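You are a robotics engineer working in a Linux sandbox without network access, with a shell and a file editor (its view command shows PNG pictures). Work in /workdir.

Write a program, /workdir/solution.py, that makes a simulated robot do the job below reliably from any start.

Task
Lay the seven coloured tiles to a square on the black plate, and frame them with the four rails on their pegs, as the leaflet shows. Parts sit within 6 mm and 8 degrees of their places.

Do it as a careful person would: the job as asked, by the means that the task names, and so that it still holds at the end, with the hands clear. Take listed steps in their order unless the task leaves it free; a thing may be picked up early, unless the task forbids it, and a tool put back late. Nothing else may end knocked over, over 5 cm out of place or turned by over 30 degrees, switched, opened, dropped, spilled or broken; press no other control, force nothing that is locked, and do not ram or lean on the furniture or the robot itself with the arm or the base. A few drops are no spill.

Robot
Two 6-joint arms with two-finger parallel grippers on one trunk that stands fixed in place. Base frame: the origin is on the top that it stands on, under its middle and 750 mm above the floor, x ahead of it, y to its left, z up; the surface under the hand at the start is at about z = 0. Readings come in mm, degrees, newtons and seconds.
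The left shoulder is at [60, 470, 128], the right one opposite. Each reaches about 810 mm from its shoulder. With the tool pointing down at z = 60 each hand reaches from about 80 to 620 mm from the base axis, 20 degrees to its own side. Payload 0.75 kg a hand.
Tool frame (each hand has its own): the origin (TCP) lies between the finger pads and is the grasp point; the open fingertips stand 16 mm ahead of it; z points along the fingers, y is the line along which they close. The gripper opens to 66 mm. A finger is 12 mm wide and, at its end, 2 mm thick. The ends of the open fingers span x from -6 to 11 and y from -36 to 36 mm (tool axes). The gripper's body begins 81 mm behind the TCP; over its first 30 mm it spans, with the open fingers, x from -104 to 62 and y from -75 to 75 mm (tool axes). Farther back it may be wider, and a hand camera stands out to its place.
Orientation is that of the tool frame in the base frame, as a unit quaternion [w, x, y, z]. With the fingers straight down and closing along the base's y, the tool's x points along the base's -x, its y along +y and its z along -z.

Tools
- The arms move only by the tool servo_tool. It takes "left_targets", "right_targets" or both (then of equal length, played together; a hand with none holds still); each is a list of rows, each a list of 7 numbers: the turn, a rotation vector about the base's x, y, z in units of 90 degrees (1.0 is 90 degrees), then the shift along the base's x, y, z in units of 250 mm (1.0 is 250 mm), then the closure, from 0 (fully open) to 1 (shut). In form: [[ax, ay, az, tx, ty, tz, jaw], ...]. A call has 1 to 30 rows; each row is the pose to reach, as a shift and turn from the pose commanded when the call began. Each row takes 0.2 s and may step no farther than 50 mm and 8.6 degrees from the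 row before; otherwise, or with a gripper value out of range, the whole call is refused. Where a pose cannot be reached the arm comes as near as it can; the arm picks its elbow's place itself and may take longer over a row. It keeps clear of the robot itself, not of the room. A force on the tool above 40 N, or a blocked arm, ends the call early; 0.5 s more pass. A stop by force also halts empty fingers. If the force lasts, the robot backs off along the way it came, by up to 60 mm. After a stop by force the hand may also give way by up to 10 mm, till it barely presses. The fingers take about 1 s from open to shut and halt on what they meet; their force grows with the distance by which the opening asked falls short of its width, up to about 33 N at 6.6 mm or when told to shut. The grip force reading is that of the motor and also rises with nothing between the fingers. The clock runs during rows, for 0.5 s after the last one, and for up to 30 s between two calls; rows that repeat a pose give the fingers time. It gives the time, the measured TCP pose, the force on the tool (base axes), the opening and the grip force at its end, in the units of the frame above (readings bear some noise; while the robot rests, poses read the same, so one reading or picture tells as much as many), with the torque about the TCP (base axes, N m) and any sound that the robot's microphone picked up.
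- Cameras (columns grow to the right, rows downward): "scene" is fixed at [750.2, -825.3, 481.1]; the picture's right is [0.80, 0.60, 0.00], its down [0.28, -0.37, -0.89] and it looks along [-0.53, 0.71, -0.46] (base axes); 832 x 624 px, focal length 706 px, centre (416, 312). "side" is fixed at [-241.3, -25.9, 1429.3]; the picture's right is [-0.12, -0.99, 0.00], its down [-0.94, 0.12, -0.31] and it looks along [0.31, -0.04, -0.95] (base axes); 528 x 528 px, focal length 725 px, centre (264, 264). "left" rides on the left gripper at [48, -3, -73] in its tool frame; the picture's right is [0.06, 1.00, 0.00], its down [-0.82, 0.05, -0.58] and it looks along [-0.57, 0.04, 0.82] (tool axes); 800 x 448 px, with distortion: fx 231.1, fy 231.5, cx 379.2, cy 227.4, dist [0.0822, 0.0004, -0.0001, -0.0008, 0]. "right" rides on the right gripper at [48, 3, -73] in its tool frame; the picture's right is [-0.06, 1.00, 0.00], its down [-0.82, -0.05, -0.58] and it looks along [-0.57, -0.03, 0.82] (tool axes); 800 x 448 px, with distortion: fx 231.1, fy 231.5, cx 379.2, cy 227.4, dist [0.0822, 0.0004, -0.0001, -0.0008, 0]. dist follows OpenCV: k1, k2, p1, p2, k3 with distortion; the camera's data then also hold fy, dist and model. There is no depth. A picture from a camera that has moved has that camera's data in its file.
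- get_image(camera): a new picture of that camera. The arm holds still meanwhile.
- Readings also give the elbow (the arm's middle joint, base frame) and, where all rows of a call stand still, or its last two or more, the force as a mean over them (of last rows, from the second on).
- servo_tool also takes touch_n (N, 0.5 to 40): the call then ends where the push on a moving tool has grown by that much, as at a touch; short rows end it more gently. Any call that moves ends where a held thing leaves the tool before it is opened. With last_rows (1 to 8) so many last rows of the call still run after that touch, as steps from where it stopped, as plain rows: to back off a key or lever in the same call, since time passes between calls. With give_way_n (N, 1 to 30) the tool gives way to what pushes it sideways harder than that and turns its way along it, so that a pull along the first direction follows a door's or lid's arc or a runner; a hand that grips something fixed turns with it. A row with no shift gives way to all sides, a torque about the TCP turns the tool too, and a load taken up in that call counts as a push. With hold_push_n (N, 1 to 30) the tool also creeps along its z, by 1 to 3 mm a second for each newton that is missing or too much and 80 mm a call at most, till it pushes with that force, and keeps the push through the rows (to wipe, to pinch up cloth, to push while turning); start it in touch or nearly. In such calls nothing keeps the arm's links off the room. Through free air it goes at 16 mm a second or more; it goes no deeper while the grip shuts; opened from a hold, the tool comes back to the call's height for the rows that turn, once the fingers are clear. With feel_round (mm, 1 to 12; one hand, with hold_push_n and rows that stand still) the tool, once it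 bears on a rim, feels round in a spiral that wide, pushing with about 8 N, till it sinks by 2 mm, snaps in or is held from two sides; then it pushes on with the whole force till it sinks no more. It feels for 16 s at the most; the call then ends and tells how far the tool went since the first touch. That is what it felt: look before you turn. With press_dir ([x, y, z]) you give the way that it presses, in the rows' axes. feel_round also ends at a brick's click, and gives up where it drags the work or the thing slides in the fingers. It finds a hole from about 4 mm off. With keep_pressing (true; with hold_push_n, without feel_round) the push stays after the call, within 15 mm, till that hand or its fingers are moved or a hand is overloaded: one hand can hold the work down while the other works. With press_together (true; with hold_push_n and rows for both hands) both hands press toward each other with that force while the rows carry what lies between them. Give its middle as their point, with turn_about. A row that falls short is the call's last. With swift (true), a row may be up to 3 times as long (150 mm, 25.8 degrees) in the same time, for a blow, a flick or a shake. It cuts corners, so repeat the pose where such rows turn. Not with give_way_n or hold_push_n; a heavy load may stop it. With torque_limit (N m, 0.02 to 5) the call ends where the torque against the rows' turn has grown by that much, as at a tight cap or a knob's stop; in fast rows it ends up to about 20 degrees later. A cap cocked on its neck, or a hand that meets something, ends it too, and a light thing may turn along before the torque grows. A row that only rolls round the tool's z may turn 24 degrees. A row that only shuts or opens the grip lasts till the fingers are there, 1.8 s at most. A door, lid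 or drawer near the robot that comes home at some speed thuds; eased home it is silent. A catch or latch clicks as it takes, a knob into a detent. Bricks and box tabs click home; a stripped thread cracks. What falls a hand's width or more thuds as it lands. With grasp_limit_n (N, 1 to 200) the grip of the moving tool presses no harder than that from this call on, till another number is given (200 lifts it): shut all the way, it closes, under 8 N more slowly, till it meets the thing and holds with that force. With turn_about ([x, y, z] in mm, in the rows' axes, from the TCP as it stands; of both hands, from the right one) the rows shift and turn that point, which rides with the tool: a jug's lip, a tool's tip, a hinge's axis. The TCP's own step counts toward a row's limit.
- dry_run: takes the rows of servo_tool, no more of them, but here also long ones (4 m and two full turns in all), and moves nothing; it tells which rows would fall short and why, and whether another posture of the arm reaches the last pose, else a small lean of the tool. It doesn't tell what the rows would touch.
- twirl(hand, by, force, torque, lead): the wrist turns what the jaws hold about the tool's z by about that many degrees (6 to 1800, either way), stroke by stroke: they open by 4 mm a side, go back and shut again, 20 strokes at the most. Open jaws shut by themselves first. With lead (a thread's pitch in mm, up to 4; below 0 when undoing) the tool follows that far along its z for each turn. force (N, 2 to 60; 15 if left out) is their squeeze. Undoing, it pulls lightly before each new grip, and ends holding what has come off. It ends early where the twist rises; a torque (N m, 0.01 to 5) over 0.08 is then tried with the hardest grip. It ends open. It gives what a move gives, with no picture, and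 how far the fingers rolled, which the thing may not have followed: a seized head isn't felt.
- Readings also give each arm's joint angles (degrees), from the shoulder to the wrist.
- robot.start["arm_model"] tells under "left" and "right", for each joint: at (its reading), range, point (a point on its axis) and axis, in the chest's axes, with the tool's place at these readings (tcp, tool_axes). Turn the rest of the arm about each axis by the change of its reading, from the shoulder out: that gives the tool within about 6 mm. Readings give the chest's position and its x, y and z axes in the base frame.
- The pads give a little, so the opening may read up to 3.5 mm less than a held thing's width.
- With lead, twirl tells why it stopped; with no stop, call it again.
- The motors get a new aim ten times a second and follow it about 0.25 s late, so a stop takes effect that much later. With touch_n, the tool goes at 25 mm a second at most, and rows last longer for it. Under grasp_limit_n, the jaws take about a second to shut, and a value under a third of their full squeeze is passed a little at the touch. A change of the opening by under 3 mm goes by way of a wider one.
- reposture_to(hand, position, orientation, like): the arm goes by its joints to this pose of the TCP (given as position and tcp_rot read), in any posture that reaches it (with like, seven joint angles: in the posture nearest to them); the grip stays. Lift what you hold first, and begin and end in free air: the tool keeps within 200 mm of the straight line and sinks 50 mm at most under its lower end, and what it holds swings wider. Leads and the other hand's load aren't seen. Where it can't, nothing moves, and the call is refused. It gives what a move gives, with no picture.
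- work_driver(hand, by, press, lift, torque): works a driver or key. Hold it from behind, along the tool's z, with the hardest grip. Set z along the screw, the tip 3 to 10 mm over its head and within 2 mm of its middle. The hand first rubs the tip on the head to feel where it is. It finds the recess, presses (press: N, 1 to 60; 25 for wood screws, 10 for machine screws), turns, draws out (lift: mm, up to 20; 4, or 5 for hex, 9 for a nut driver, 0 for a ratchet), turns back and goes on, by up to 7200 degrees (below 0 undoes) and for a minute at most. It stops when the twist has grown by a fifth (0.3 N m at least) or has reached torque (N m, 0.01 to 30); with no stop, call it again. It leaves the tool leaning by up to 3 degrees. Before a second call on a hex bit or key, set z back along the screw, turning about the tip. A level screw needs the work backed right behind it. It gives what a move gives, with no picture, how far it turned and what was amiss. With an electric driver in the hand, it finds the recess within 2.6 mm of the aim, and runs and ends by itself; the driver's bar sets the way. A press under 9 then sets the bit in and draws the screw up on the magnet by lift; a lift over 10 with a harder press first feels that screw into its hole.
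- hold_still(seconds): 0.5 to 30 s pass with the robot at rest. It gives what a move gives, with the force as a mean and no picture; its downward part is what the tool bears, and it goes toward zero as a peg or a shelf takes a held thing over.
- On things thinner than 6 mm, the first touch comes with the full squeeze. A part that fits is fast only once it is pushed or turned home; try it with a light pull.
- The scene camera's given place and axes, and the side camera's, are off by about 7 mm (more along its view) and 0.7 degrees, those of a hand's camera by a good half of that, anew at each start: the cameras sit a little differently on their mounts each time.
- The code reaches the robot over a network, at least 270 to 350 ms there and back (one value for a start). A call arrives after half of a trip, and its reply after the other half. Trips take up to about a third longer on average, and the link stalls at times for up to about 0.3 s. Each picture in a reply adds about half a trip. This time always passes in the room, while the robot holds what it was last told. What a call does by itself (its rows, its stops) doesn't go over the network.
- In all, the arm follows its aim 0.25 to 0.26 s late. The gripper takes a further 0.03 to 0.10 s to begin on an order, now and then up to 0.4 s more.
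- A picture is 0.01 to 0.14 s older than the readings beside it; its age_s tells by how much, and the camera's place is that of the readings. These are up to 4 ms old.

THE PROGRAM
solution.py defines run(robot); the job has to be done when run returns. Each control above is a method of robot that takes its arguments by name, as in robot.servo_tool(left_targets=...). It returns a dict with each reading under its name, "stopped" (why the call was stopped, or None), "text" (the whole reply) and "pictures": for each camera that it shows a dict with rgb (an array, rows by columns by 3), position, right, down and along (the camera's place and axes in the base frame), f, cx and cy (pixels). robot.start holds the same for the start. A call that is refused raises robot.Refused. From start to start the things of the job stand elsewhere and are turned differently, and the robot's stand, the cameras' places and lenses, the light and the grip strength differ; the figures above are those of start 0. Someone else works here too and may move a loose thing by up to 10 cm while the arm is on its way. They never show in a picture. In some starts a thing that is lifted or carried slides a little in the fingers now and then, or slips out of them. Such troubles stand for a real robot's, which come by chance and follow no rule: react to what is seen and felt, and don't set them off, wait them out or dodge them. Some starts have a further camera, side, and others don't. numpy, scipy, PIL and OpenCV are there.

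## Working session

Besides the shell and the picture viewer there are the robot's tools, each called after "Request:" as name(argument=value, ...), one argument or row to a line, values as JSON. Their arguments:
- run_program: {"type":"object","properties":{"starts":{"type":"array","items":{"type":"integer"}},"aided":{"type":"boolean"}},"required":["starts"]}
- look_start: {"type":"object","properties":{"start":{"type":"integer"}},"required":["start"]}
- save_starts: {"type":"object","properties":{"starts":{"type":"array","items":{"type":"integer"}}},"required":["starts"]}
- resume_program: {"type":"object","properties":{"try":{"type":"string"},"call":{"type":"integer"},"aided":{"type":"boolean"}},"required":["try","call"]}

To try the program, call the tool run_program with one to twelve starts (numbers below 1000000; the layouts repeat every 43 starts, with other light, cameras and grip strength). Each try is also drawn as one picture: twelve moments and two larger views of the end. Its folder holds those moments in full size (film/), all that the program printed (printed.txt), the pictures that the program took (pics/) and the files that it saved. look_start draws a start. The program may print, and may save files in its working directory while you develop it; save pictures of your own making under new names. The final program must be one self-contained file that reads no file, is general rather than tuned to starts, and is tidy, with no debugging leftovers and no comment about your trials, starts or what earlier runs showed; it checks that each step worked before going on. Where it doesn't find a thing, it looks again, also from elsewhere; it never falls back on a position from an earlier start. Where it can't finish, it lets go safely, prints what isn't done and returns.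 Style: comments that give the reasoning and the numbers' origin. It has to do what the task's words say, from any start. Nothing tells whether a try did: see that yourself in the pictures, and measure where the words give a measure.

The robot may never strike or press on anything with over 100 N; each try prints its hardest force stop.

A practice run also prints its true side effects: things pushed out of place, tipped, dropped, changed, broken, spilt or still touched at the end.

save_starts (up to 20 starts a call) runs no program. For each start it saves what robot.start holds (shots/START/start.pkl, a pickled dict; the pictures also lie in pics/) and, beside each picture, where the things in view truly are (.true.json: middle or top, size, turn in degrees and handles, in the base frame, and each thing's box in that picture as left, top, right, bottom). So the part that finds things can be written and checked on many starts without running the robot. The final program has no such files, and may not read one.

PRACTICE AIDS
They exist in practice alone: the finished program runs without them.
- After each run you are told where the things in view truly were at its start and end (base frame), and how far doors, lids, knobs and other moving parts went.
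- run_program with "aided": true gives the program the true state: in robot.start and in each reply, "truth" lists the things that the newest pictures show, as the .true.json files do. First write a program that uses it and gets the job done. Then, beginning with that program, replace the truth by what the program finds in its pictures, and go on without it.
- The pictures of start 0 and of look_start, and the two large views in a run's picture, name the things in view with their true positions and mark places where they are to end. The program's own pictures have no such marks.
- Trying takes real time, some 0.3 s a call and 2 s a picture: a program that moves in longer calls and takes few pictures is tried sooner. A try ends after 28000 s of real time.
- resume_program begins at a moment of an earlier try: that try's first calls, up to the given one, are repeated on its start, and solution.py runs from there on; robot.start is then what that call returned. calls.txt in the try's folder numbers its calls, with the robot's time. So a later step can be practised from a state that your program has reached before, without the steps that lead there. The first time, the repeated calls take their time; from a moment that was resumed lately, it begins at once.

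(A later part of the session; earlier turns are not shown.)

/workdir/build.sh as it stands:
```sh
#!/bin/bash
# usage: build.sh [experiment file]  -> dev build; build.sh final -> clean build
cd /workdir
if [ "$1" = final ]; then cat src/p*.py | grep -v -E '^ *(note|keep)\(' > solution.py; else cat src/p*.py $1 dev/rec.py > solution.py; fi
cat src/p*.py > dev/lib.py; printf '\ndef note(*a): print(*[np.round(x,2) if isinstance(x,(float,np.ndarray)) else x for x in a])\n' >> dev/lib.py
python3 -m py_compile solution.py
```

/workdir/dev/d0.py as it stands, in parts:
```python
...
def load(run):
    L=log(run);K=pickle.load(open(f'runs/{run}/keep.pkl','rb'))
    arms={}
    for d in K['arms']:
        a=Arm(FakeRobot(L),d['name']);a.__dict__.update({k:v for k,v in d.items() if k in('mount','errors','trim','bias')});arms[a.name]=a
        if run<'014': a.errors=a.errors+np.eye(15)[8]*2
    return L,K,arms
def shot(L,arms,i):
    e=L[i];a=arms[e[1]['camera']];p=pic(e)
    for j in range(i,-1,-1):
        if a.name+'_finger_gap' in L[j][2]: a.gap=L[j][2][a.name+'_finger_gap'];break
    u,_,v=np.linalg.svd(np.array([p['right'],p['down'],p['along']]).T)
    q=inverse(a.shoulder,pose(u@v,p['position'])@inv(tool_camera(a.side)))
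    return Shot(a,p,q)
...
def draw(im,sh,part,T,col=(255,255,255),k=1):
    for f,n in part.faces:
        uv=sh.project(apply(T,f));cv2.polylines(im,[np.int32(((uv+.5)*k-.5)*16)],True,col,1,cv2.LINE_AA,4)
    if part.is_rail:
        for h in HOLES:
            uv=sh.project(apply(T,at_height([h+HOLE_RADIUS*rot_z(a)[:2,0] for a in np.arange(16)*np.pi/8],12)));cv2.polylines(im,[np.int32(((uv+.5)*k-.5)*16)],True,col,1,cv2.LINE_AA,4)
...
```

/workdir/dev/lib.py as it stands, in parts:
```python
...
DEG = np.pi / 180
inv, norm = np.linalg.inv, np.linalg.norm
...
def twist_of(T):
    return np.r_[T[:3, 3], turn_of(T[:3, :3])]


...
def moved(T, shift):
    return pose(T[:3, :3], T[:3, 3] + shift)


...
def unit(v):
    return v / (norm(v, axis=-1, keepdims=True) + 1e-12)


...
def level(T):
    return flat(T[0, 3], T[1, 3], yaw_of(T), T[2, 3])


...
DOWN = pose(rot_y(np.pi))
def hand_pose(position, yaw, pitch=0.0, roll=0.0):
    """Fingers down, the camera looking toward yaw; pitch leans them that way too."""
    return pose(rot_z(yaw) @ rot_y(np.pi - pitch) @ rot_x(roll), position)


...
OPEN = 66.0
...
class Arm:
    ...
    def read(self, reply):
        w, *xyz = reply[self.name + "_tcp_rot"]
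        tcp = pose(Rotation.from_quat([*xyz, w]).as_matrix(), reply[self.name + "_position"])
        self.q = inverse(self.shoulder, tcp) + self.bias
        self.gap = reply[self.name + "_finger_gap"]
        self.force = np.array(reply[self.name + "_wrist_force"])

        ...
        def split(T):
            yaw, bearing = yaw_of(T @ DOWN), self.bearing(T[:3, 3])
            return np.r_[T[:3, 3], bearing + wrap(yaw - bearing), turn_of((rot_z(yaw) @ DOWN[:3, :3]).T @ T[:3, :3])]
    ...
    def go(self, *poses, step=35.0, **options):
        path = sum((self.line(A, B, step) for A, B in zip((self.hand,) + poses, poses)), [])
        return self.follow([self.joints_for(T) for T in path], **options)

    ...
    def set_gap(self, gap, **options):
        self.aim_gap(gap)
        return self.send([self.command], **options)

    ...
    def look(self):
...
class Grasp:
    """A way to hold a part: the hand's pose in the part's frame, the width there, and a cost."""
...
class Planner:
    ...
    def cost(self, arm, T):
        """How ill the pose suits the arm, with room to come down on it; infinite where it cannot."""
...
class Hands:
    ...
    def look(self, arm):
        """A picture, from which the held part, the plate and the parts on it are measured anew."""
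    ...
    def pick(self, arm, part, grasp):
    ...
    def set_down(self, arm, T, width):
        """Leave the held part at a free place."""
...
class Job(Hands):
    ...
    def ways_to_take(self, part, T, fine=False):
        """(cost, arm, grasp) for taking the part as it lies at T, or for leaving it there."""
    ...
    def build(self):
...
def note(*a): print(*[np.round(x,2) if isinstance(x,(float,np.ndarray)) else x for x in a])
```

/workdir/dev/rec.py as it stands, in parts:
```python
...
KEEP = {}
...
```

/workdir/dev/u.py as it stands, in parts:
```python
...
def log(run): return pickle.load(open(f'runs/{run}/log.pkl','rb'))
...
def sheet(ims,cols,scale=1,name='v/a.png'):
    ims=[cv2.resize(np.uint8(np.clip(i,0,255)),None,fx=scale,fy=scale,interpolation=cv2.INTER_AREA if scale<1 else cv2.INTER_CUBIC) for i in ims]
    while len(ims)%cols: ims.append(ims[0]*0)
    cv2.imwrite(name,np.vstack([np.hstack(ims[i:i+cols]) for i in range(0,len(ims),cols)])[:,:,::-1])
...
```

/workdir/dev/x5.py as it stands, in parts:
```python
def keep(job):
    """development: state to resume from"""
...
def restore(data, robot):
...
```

View /workdir/v/a.png

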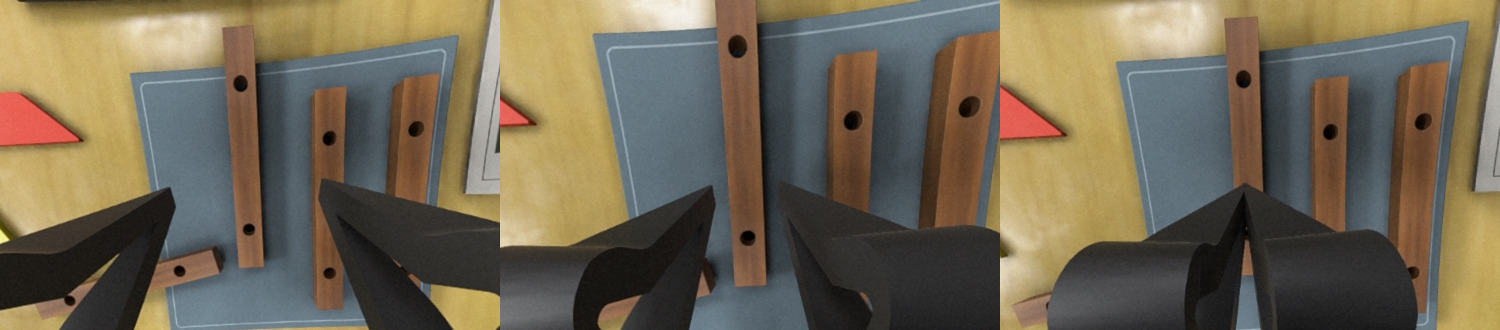

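```bash
cd /workdir && python3 - <<'EOF'
import pickle
L=pickle.load(open('runs/015_start36/log.pkl','rb'))
for i in (61,62,63):
    print(i,[l for l in L[i][2]['text'].split('\n') if not l.startswith(('left','chest','right_joint','right_elbow','right joints'))])
EOF
tail -40 runs/015_start36/notes.txt | grep -E 'measure|move' | tail -4; grep move runs/015_start36/notes.txt | cut -c1-120 | sed -n 1,30p
```

```text
61 ['clock: 114.7', 'right_position: [361.6, -155.3, 32.4]', 'right_tcp_rot: [-0.164, 0.706, 0.673, 0.15]', 'right_wrist_force: [0.6, 1.2, 3.2]', 'right_moment: [-0.04, 0.14, 0.08]', 'right_finger_gap: 28.9', 'right_grip_force: 0.0']
62 ['clock: 115.9', 'right_position: [361.6, -156.0, 30.9]', 'right_tcp_rot: [-0.163, 0.709, 0.67, 0.147]', 'right_wrist_force: [-1.1, -0.9, 3.6]', 'right_mean force: [-1.56, -1.16, 3.25]', 'right_moment: [-0.04, -0.05, -0.01]', 'right_finger_gap: 17.0', 'right_grip_force: 32.3']
63 ['clock: 117.5', 'right_position: [364.5, -155.6, 77.7]', 'right_tcp_rot: [-0.161, 0.708, 0.672, 0.147]', 'right_wrist_force: [1.4, 1.5, -4.6]', 'right_moment: [0.1, -0.07, -0.09]', 'right_finger_gap: 0.0', 'right_grip_force: 12.8']
[55] move left [270. 440. 210.] -45.0 1 miss [-0.04 -0.06  2.43] None
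[56] move right [ 362.45 -144.51   73.56] -90.61 1 miss [ 1.73  2.07 -0.71] None
[57]   measure rail [ 363.17 -123.89    8.85] 89.4 tilt 0.02 1.0 0.17
[59]   measure rail [ 363.3  -123.69    9.02] 89.43 tilt 0.02 1.0 0.14
[1] move left [270. 440. 210.] -45.0 1 miss [-0.85 -2.99 -2.68] None
[2] move right [ 270. -440.  210.] 45.0 1 miss [-1.46  1.13 -2.49] None
[3] move left [290. 480. 205.] -90.0 1 miss [2.7  2.22 1.98] None
[5] move left [290. 360. 205.] -90.0 1 miss [-1.66  0.33  0.13] None
[7] move left [290. 240. 205.] -90.0 1 miss [ 0.5  -0.64  0.76] None
[9] move left [290. 120. 205.] -90.0 1 miss [-0.87  1.61 -1.56] None
[11] move left [290.  100.  176.2] -90.0 1 miss [ 1.51 -0.27 -1.53] None
[13] move left [200. 260. 160.] -90.0 1 miss [-1.74 -0.94  1.45] None
[16] move left [270. 440. 210.] -45.0 2 miss [ 0.69 -1.   -1.26] None
[17] move right [ 290. -480.  205.] 90.0 1 miss [2.62 0.07 1.69] None
[19] move right [ 290. -360.  205.] 90.0 1 miss [ 1.26 -1.07  0.86] None
[21] move right [ 290. -240.  205.] 90.0 1 miss [-1.68  0.71 -0.78] None
[23] move right [ 290. -120.  205.] 90.0 1 miss [ 0.94  0.44 -2.6 ] None
[25] move right [ 290.  -100.   176.2] 90.0 1 miss [ 0.53 -1.67 -0.01] None
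[27] move right [ 200. -260.  160.] 90.0 1 miss [-0.28  0.69  2.26] None
[30] move right [310.61  22.1  184.01] 63.01 1 miss [-0.8   0.71 -3.36] None
[32] move right [300.95  23.95 150.15] 116.11 1 miss [ 1.14 -1.05  2.06] None
[34] move right [293.68  26.89 117.28] 165.31 1 miss [-0.93 -0.79 -0.88] None
[36] move right [328.96  55.29  93.94] 88.04 1 miss [ 0.79 -1.18 -7.  ] None
[38] move right [318.57  14.59 150.15] 9.81 1 miss [-0.39  1.8   8.41] None
[40] move right [323.88  12.16 117.28] -39.19 1 miss [ 0.51 -0.54 -1.29] None
[42] move right [ 270. -440.  210.] 45.0 1 miss [-4.15 -1.52  1.28] None
[43] move left [305.32 117.13 184.01] -55.19 1 miss [0.48 1.13 1.66] None
[45] move left [305.79 131.25 150.15] -2.28 1 miss [-1.13  0.01 -2.67] None
[47] move left [310.21 134.94 117.28] 46.71 1 miss [ 0.35  0.94 -0.24] None
[49] move left [326.84  78.2   93.94] -30.56 1 miss [-0.01 -1.91  1.33] None
[51] move left [287.35 119.37 150.15] -108.79 1 miss [0.38 1.76 0.18] None
[53] move left [283.29 115.59 117.28] -157.75 1 miss [-0.99  1.12 -1.35] None
[55] move left [270. 440. 210.] -45.0 1 miss [-0.04 -0.06  2.43] None
[56] move right [ 362.45 -144.51   73.56] -90.61 1 miss [ 1.73  2.07 -0.71] None
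```

```bash
cd /workdir && cat > resume.sh <<'EOF'
#!/bin/bash
# usage: resume.sh run call expfile : builds with the state kept at that call
cd /workdir
python3 - "$@" <<'PY'
import sys,pickle,zlib,base64
K=pickle.load(open(f'runs/{sys.argv[1]}/keep.pkl','rb'));c=int(sys.argv[2])
print('kept at',list(K['states']))
s=base64.b64encode(zlib.compress(K['states'][c])).decode()
open('dev/_r.py','w').write(open('dev/x5.py').read()+f"\nimport zlib,base64\nSTATE=zlib.decompress(base64.b64decode('{s}'));BASE={c}\n"
 "def run(robot):\n    KEEP['base']=BASE\n    trial(restore(STATE,robot))\n"+open(sys.argv[3]).read())
PY
./build.sh dev/_r.py
EOF
chmod +x resume.sh; cat > dev/t1.py <<'EOF'
def trial(job):
    sc = job.scene; L, R = job.arms
    def test(arm, part, grasp, tag):
        note('TEST', tag); T0 = part.T
        try:
            job.pick(arm, part, grasp)
            note('RESULT', tag, 'grip', twist_of(grasp.hand @ job.grip) / [1, 1, 1, DEG, DEG, DEG], 'gap', arm.gap)
            h = arm.hand; arm.go(moved(h, (-40, 0, 10)), h, step=40); job.look(arm)
            note('RESULT after shake', twist_of(grasp.hand @ job.grip) / [1, 1, 1, DEG, DEG, DEG])
            job.set_down(arm, level(T0), grasp.width)
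        except Trouble as e:
            note('RESULT', tag, 'failed', e); job.held = None; part.T = T0; arm.set_gap(OPEN)
    rail = min(sc.rails, key=lambda r: norm(r.T[:2, 3] - (361, -125)))
    for height, slide, pitch in ((6.5, 0, 0), (6.5, 20, 0), (6.5, 40, 0), (2, 40, 0), (6.5, 0, 12), (2, 0, 25), (6.5, 0, 25)):
        G = [hand_pose((slide * np.cos(y), 0, height + 5 * np.sin(pitch * DEG)), y + np.pi, pitch * DEG) for y in (0, np.pi)]
        g = max(G, key=lambda g: (rail.T @ g @ DOWN)[1, 0])
        test(R, rail, Grasp(g, 18.0, 0, True), f'rail h{height} s{slide} p{pitch}')
    for name, arm in (('yellow', R), ('red', R), ('blue', L), ('purple', L), ('green', L)):
        part = sc.tiles[name]
        g = [w for w in job.ways_to_take(part, part.T) if w[1] is arm][0][2]
        test(arm, part, g, name)
    part = sc.tiles['blue']
    for k in (0, 2):
        c = part.outline[k]; b = unit(unit(part.outline[(k + 1) % 3] - c) + unit(part.outline[k - 1] - c))
        p = c + b * 25
        G = [hand_pose((*p, 1.0), np.arctan2(b[1], b[0]) + f) for f in (0, np.pi)]
        g = min(G, key=lambda g: job.planner.cost(L, part.T @ g))
        test(L, part, Grasp(g, 2 * 30 * np.tan(22.5 * DEG), 0, True), 'blue corner')
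EOF
./resume.sh 015_start36 54 dev/t1.py
```

```text
kept at [54]
```

Request:
resume_program(
  try="015_start36",
  call=54,
)

```text
start 36: the program ran to its end; ended at 472 s after 226 calls; force stops 0; side effects: none; picture: runs/016_start36/film.png
truly, at the start (base frame, mm): frame rail middle [266.0, -207.0, 14.0], turned 13.0 degrees; frame rail middle [361.0, -125.0, 16.0], turned 89.0 degrees; frame rail middle [415.0, -160.0, 16.0], turned -90.0 degrees; frame rail middle [465.0, -160.0, 16.0], turned -90.0 degrees; large triangle tile middle [118.0, 287.0, 3.0], turned 32.0 degrees; large triangle tile middle [447.0, 363.0, 3.0], turned -65.0 degrees; small triangle tile middle [173.0, -157.0, 3.0], turned 155.0 degrees; small triangle tile middle [236.0, 274.0, 3.0], turned -6.0 degrees; parallelogram tile middle [199.0, -88.0, 3.0], turned -95.0 degrees; medium triangle tile middle [379.0, 229.0, 3.0], turned -99.0 degrees; square tile middle [126.0, 125.0, 3.0], turned -174.0 degrees; frame plate middle [330.0, 75.0, 11.0], turned -90.0 degrees; rail board middle [390.0, -160.0, 5.0], turned -90.0 degrees; colour reader middle [300.0, -375.0, 14.0], turned -90.0 degrees; colour reader switch middle [335.0, -417.0, 33.0], turned to -12.0 degrees (shut -12.0, open 12.0); read button middle [266.0, -417.0, 34.0], slid to -0.0 (shut 0.0, open 3.0)
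truly, at the end (base frame, mm): frame rail middle [266.0, -207.0, 14.0], turned 13.0 degrees; frame rail middle [359.0, -127.0, 16.0], turned 89.0 degrees; frame rail middle [415.0, -160.0, 16.0], turned -90.0 degrees; frame rail middle [465.0, -160.0, 16.0], turned -90.0 degrees; large triangle tile middle [118.0, 287.0, 3.0], turned 32.0 degrees; large triangle tile middle [469.0, 327.0, 3.0], turned -74.0 degrees; small triangle tile middle [172.0, -157.0, 3.0], turned 155.0 degrees; small triangle tile middle [236.0, 274.0, 3.0], turned -6.0 degrees; parallelogram tile middle [171.0, -99.0, 3.0], turned -108.0 degrees; medium triangle tile middle [378.0, 228.0, 3.0], turned -99.0 degrees; square tile middle [127.0, 123.0, 3.0], turned -174.0 degrees; wooden cube middle [490.0, 490.0, 15.0], turned -40.0 degrees; wooden cube middle [415.0, 475.0, 15.0], turned -78.0 degrees; read button middle [266.0, -417.0, 34.0], slid to -0.0 (shut 0.0, open 3.0); colour reader switch middle [335.0, -417.0, 33.0], turned to -12.0 degrees (shut -12.0, open 12.0); wooden cube middle [425.0, 545.0, 15.0], turned -110.0 degrees
truly, parts that move: colour reader switch turns from -12 (shut) to 12 (open) degrees: -12 at the start, -12 to -12 on the way, -12 at the end; read button slides from 0 (shut) to 3 (open) mm: -0 at the start, -0 to -0 on the way, -0 at the end; turntable switch turns from -12 (shut) to 12 (open) degrees: -12 at the start, -12 to -12 on the way, -12 at the end
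```

```bash
cd /workdir && grep -E 'RESULT|closed|land|held|real' runs/016_start36/notes.txt | cut -c1-140; grep -E 'rehearse' runs/016_start36/notes.txt | awk '{$1="";$2="";printf "%s",$0}'
```

```text
[7]   land [ 0.22  0.23 -0.78] force [0.1 0.4 2.5]
[8]   closed 16.7 18.0
[10]   held rail [ 0.27 -0.01 -0.69  0.12 -0.12  0.17] 0.96 0.25 gap 17.0
[10] RESULT rail h6.5 s0 p0 grip [ 0.05 -0.01  0.09  0.24 -0.23 -0.02] gap 17.0
[12]   held rail [ 0.02  0.02 -0.1   0.12 -0.07  0.01] 0.96 0.25 gap 16.7
[12] RESULT after shake [ 0.08  0.01 -0.01  0.36 -0.3  -0.  ]
[14]   held rail [ 0.    0.02  0.1   0.1   0.07 -0.  ] 0.94 0.25 gap 16.7
[25]   land [-0.15  0.7  -0.81] force [0.4 0.5 3.3]
[26]   closed 16.7 18.0
[28]   held rail [ 0.22 -0.02  0.08  0.12 -0.01 -0.1 ] 0.97 0.22 gap 16.7
[28] RESULT rail h6.5 s20 p0 grip [-0.48 -0.02  0.89  0.09 -0.02 -0.09] gap 16.7
[30]   held rail [ 0.02 -0.01 -0.03  0.08 -0.02 -0.02] 0.97 0.22 gap 16.7
[30] RESULT after shake [-0.45 -0.03  0.86  0.17 -0.04 -0.11]
[32]   held rail [-0.04  0.05  0.03  0.1   0.01  0.  ] 0.98 0.22 gap 16.7
[43]   land [-0.14  1.22  1.07] force [1.2 0.6 4. ]
[44]   closed 17.0 18.0
[46]   held rail [ 0.31 -0.2   0.26  0.05 -0.09 -0.34] 0.95 0.33 gap 17.0
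[46] RESULT rail h6.5 s40 p0 grip [-0.93 -0.2  -0.9  -0.12  0.04 -0.23] gap 17.0
[48]   held rail [-0.01  0.04  0.01  0.01  0.01 -0.  ] 0.94 0.36 gap 17.0
[48] RESULT after shake [-0.93 -0.16 -0.89 -0.11  0.05 -0.23]
[50]   held rail [ 0.02 -0.02 -0.01  0.07 -0.    0.02] 0.97 0.31 gap 17.0
[60]   land [-0.11  0.97 -0.18] force [0.6 0.9 2.5]
[61]   closed 17.0 18.0
[63]   held rail [-1.54 -0.07  1.47  0.21  0.13 -0.08] 0.87 0.32 gap 17.0
[63] RESULT rail h2 s40 p0 grip [-2.5  -0.07  1.68  0.15  0.1  -0.24] gap 17.0
[65]   held rail [ 1.51 -0.04 -0.9   0.11 -0.07 -0.01] 0.92 0.48 gap 17.0
[65] RESULT after shake [-1.   -0.11  0.78  0.26  0.03 -0.25]
[67]   held rail [-1.45  0.1   0.67  0.22 -0.08  0.01] 0.89 0.31 gap 17.0
[78]   land [ 0.49 -0.28 -0.58] force [0.8 0.6 2.7]
[79]   closed 16.7 18.0
[81]   held rail [ 0.52 -0.03 -0.28  0.03 -0.32 -0.01] 0.98 0.3 gap 16.7
[81] RESULT rail h6.5 s0 p12 grip [ 0.81 -0.03  0.3   0.02 -0.43 -0.  ] gap 16.7
[83]   held rail [ 0.06  0.   -0.12 -0.03 -0.08  0.02] 0.98 0.3 gap 16.7
[83] RESULT after shake [ 0.87 -0.02  0.19 -0.01 -0.51  0.02]
[85]   held rail [ 0.05 -0.02 -0.07 -0.   -0.04  0.02] 0.98 0.3 gap 16.7
[95]   land [-0.37 -0.31  0.  ] force [-0.3 -0.2  3.4]
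[96]   closed 16.7 18.0
[98]   held rail [ 0.48 -0.03 -0.26 -0.16 -0.11  0.17] 0.81 0.37 gap 16.7
[98] RESULT rail h2 s0 p25 grip [ 0.79 -0.03 -0.26 -0.05 -0.11  0.05] gap 16.7
[100]   held rail [ 0.03 -0.05 -0.02 -0.29 -0.04  0.01] 0.87 0.36 gap 16.7
[100] RESULT after shake [ 0.82 -0.08 -0.28 -0.34 -0.15  0.05]
[102]   held rail [ 0.08 -0.05 -0.08 -0.19 -0.03 -0.01] 0.83 0.37 gap 16.7
[113]   land [ 0.83  0.78 -0.7 ] force [0.9 0.  2.7]
[114]   closed 16.7 18.0
[116]   held rail [ 0.78 -0.03 -2.36 -0.11  0.05 -0.27] 0.92 0.35 gap 17.6
[116] RESULT rail h6.5 s0 p25 grip [-0.   -0.02 -1.66  0.09 -0.05 -0.11] gap 17.6
[118]   held rail [ 0.14 -0.03 -0.15 -0.16 -0.04  0.02] 0.96 0.36 gap 16.7
[118] RESULT after shake [ 0.14 -0.05 -1.81 -0.07 -0.09 -0.09]
[120]   held rail [ 0.01 -0.04  0.05 -0.18 -0.03  0.  ] 0.92 0.35 gap 16.7
[131]   land [-0.61 -0.07  1.22] force [0.4 0.  3.9]
[132]   closed 30.0 31.52
[134]   held yellow [ 1.06 -0.41  2.59 -0.22  0.63  0.2 ] 0.62 1.03 gap 30.0
[134] RESULT yellow grip [ 1.28 -0.41  1.39 -0.09  0.5   0.19] gap 30.0
[136]   held yellow [ 0.14  0.02  0.38  0.71 -0.94 -0.48] 0.59 1.14 gap 30.0
[136] RESULT after shake [ 1.42 -0.39  1.76  0.62 -0.44 -0.29]
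[138]   held yellow [ 0.24 -0.1   0.21 -0.06 -0.49  0.15] 0.65 1.13 gap 30.0
[148]   land [ 0.3  -0.2   0.24] force [0.3 0.8 8.3]
[149]   closed 30.2 31.6
[151]   held red [ 0.08 -0.36 -0.05  1.04 -0.02 -0.53] 0.64 0.29 gap 30.2
[151] RESULT red grip [ 0.08 -0.07 -0.29  0.91 -0.06 -0.21] gap 30.2
[153]   held red [-2.86 10.39  0.64 -2.   -1.39 12.46] 0.71 1.5 gap 0.0
[153] RESULT after shake [-2.74 10.31  0.51 -1.1  -1.55 12.23]
[155]   held red [-4.    5.28  0.34 -1.1  -1.3  12.18] 0.82 1.71 gap 0.0
[166]   land [0.29 1.21 0.81] force [ 0.6 -0.6  2.6]
[167]   closed 61.8 63.52
[169]   held blue [ 0.34  0.3   0.71  0.01 -0.01  0.11] 1.0 0.25 gap 61.8
[169] RESULT blue grip [ 0.29  0.3  -0.1   0.03 -0.17 -0.18] gap 61.8
[171]   held blue [-0.   -0.   -0.   -0.01 -0.01  0.01] 1.0 0.25 gap 61.8
[171] RESULT after shake [ 0.29  0.3  -0.11  0.03 -0.18 -0.17]
[173]   held blue [ 0.01  0.01  0.01 -0.01 -0.02 -0.  ] 0.98 0.25 gap 61.8
[184]   land [-0.11 -0.17  0.38] force [ 1.4 -0.9  3. ]
[185]   closed 43.2 44.77
[187]   held purple [ 0.32  0.92  1.3   0.1   0.02 -0.  ] 0.82 0.27 gap 43.2
[187] RESULT purple grip [0.27 0.87 0.89 0.34 0.17 0.22] gap 43.2
[189]   held purple [-1.02 -1.93 -1.86  0.2  -0.11  0.05] 0.84 0.26 gap 43.2
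[189] RESULT after shake [-0.75 -1.05 -0.98  0.54  0.05  0.27]
[191]   held purple [-0.01 -0.01 -0.07 -0.03  0.01 -0.  ] 0.86 0.25 gap 43.2
[202]   land [ 1.29 -0.09  0.46] force [ 0.1 -1.4  2.7]
[203]   closed 43.5 44.85
[205]   held green [ 0.39 -0.28 -0.34  0.45  0.4   0.  ] 0.94 0.29 gap 43.5
[205] RESULT green grip [-0.52  0.62 -0.8   0.61  0.65 -0.24] gap 43.5
[207]   held green [-0.01  0.01 -0.01  0.1   0.03 -0.03] 0.83 0.32 gap 43.5
[207] RESULT after shake [-0.53  0.64 -0.81  0.71  0.68 -0.27]
[209]   held green [-0.    0.01  0.07  0.05 -0.02  0.08] 0.97 0.27 gap 43.5
[219]   land [-1.65  0.26 -0.68] force [0.7 0.4 3.2]
[220]   closed 0.0 24.85
[222] RESULT blue corner failed the fingers did not close on the blue part
[225] RESULT blue corner failed the blue part is no longer where it was
[226] real 498.16 cpu 6.34
  [-0.52 -0.68 0.31]  [ 0.58 -0.43 1.01]  [-0.05 -0.74 -0.17]  [ 0.99 -1.2 0.61]  [ 0.26 -0.64 -0.86]  [-0.64 -0.15 -0.55]  [ 0.12 1.13 -0.47]  [-0.8 -0.31 0.43]  [-0.06 0.2 0.37]  [-1.1 -0.93 -0.67]  [-0.25 0.64 1.43]  [-0.36 1.38 0.85]  [ 0.25 -0.24 -0.05]  [ 0.08 -0.01 0.52]  [ 0.13 -0.54 -0.25]  [-0.13 1.1 -0.81]  [ 0.16 -0.38 0.01]  [-0.45 1.02 -0.87]  [0.55 0.07 0.01]  [-0.14 -0.44 0.46]
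```

```bash
cd /workdir && cat > dev/v.py <<'EOF'
from d0 import *
import lib
exec(open('dev/x5.py').read())
def state(run,call=None):
    K=pickle.load(open(f'runs/{run}/keep.pkl','rb'))['states']
    c=max(k for k in K if call is None or k<=call) if call is None or min(K)<=call else min(K)
    return restore(K[c],None)
def vshot(L,job,i): return shot(L,{a.name:a for a in job.arms},i)
def crop(sh,draws,c,half=110,k=2):
    im=cv2.resize(sh.rgb,None,fx=k,fy=k,interpolation=cv2.INTER_CUBIC)
    for p,T in draws: draw(im,sh,p,T,k=k)
    cs,_=cv2.findContours(cv2.resize(sh.clear,None,fx=k,fy=k),cv2.RETR_LIST,cv2.CHAIN_APPROX_NONE);cv2.drawContours(im,cs,-1,(0,255,255),1)
    return cv2.getRectSubPix(im,(2*half*k,2*half*k),(c[0]*k,c[1]*k))
EOF
cat > dev/v1.py <<'EOF'
from v import *
job=state('015_start36');L=log('016_start36');ims=[]
for i,n in ((134,'yellow'),(151,'red'),(187,'purple'),(169,'blue'),(205,'green'),(63,'rail')):
    sh=vshot(L,job,i);ims.append(crop(sh,[],(379,190),120))
sheet(ims,3)
EOF
python3 dev/v1.py
```

```text
(no output)
```

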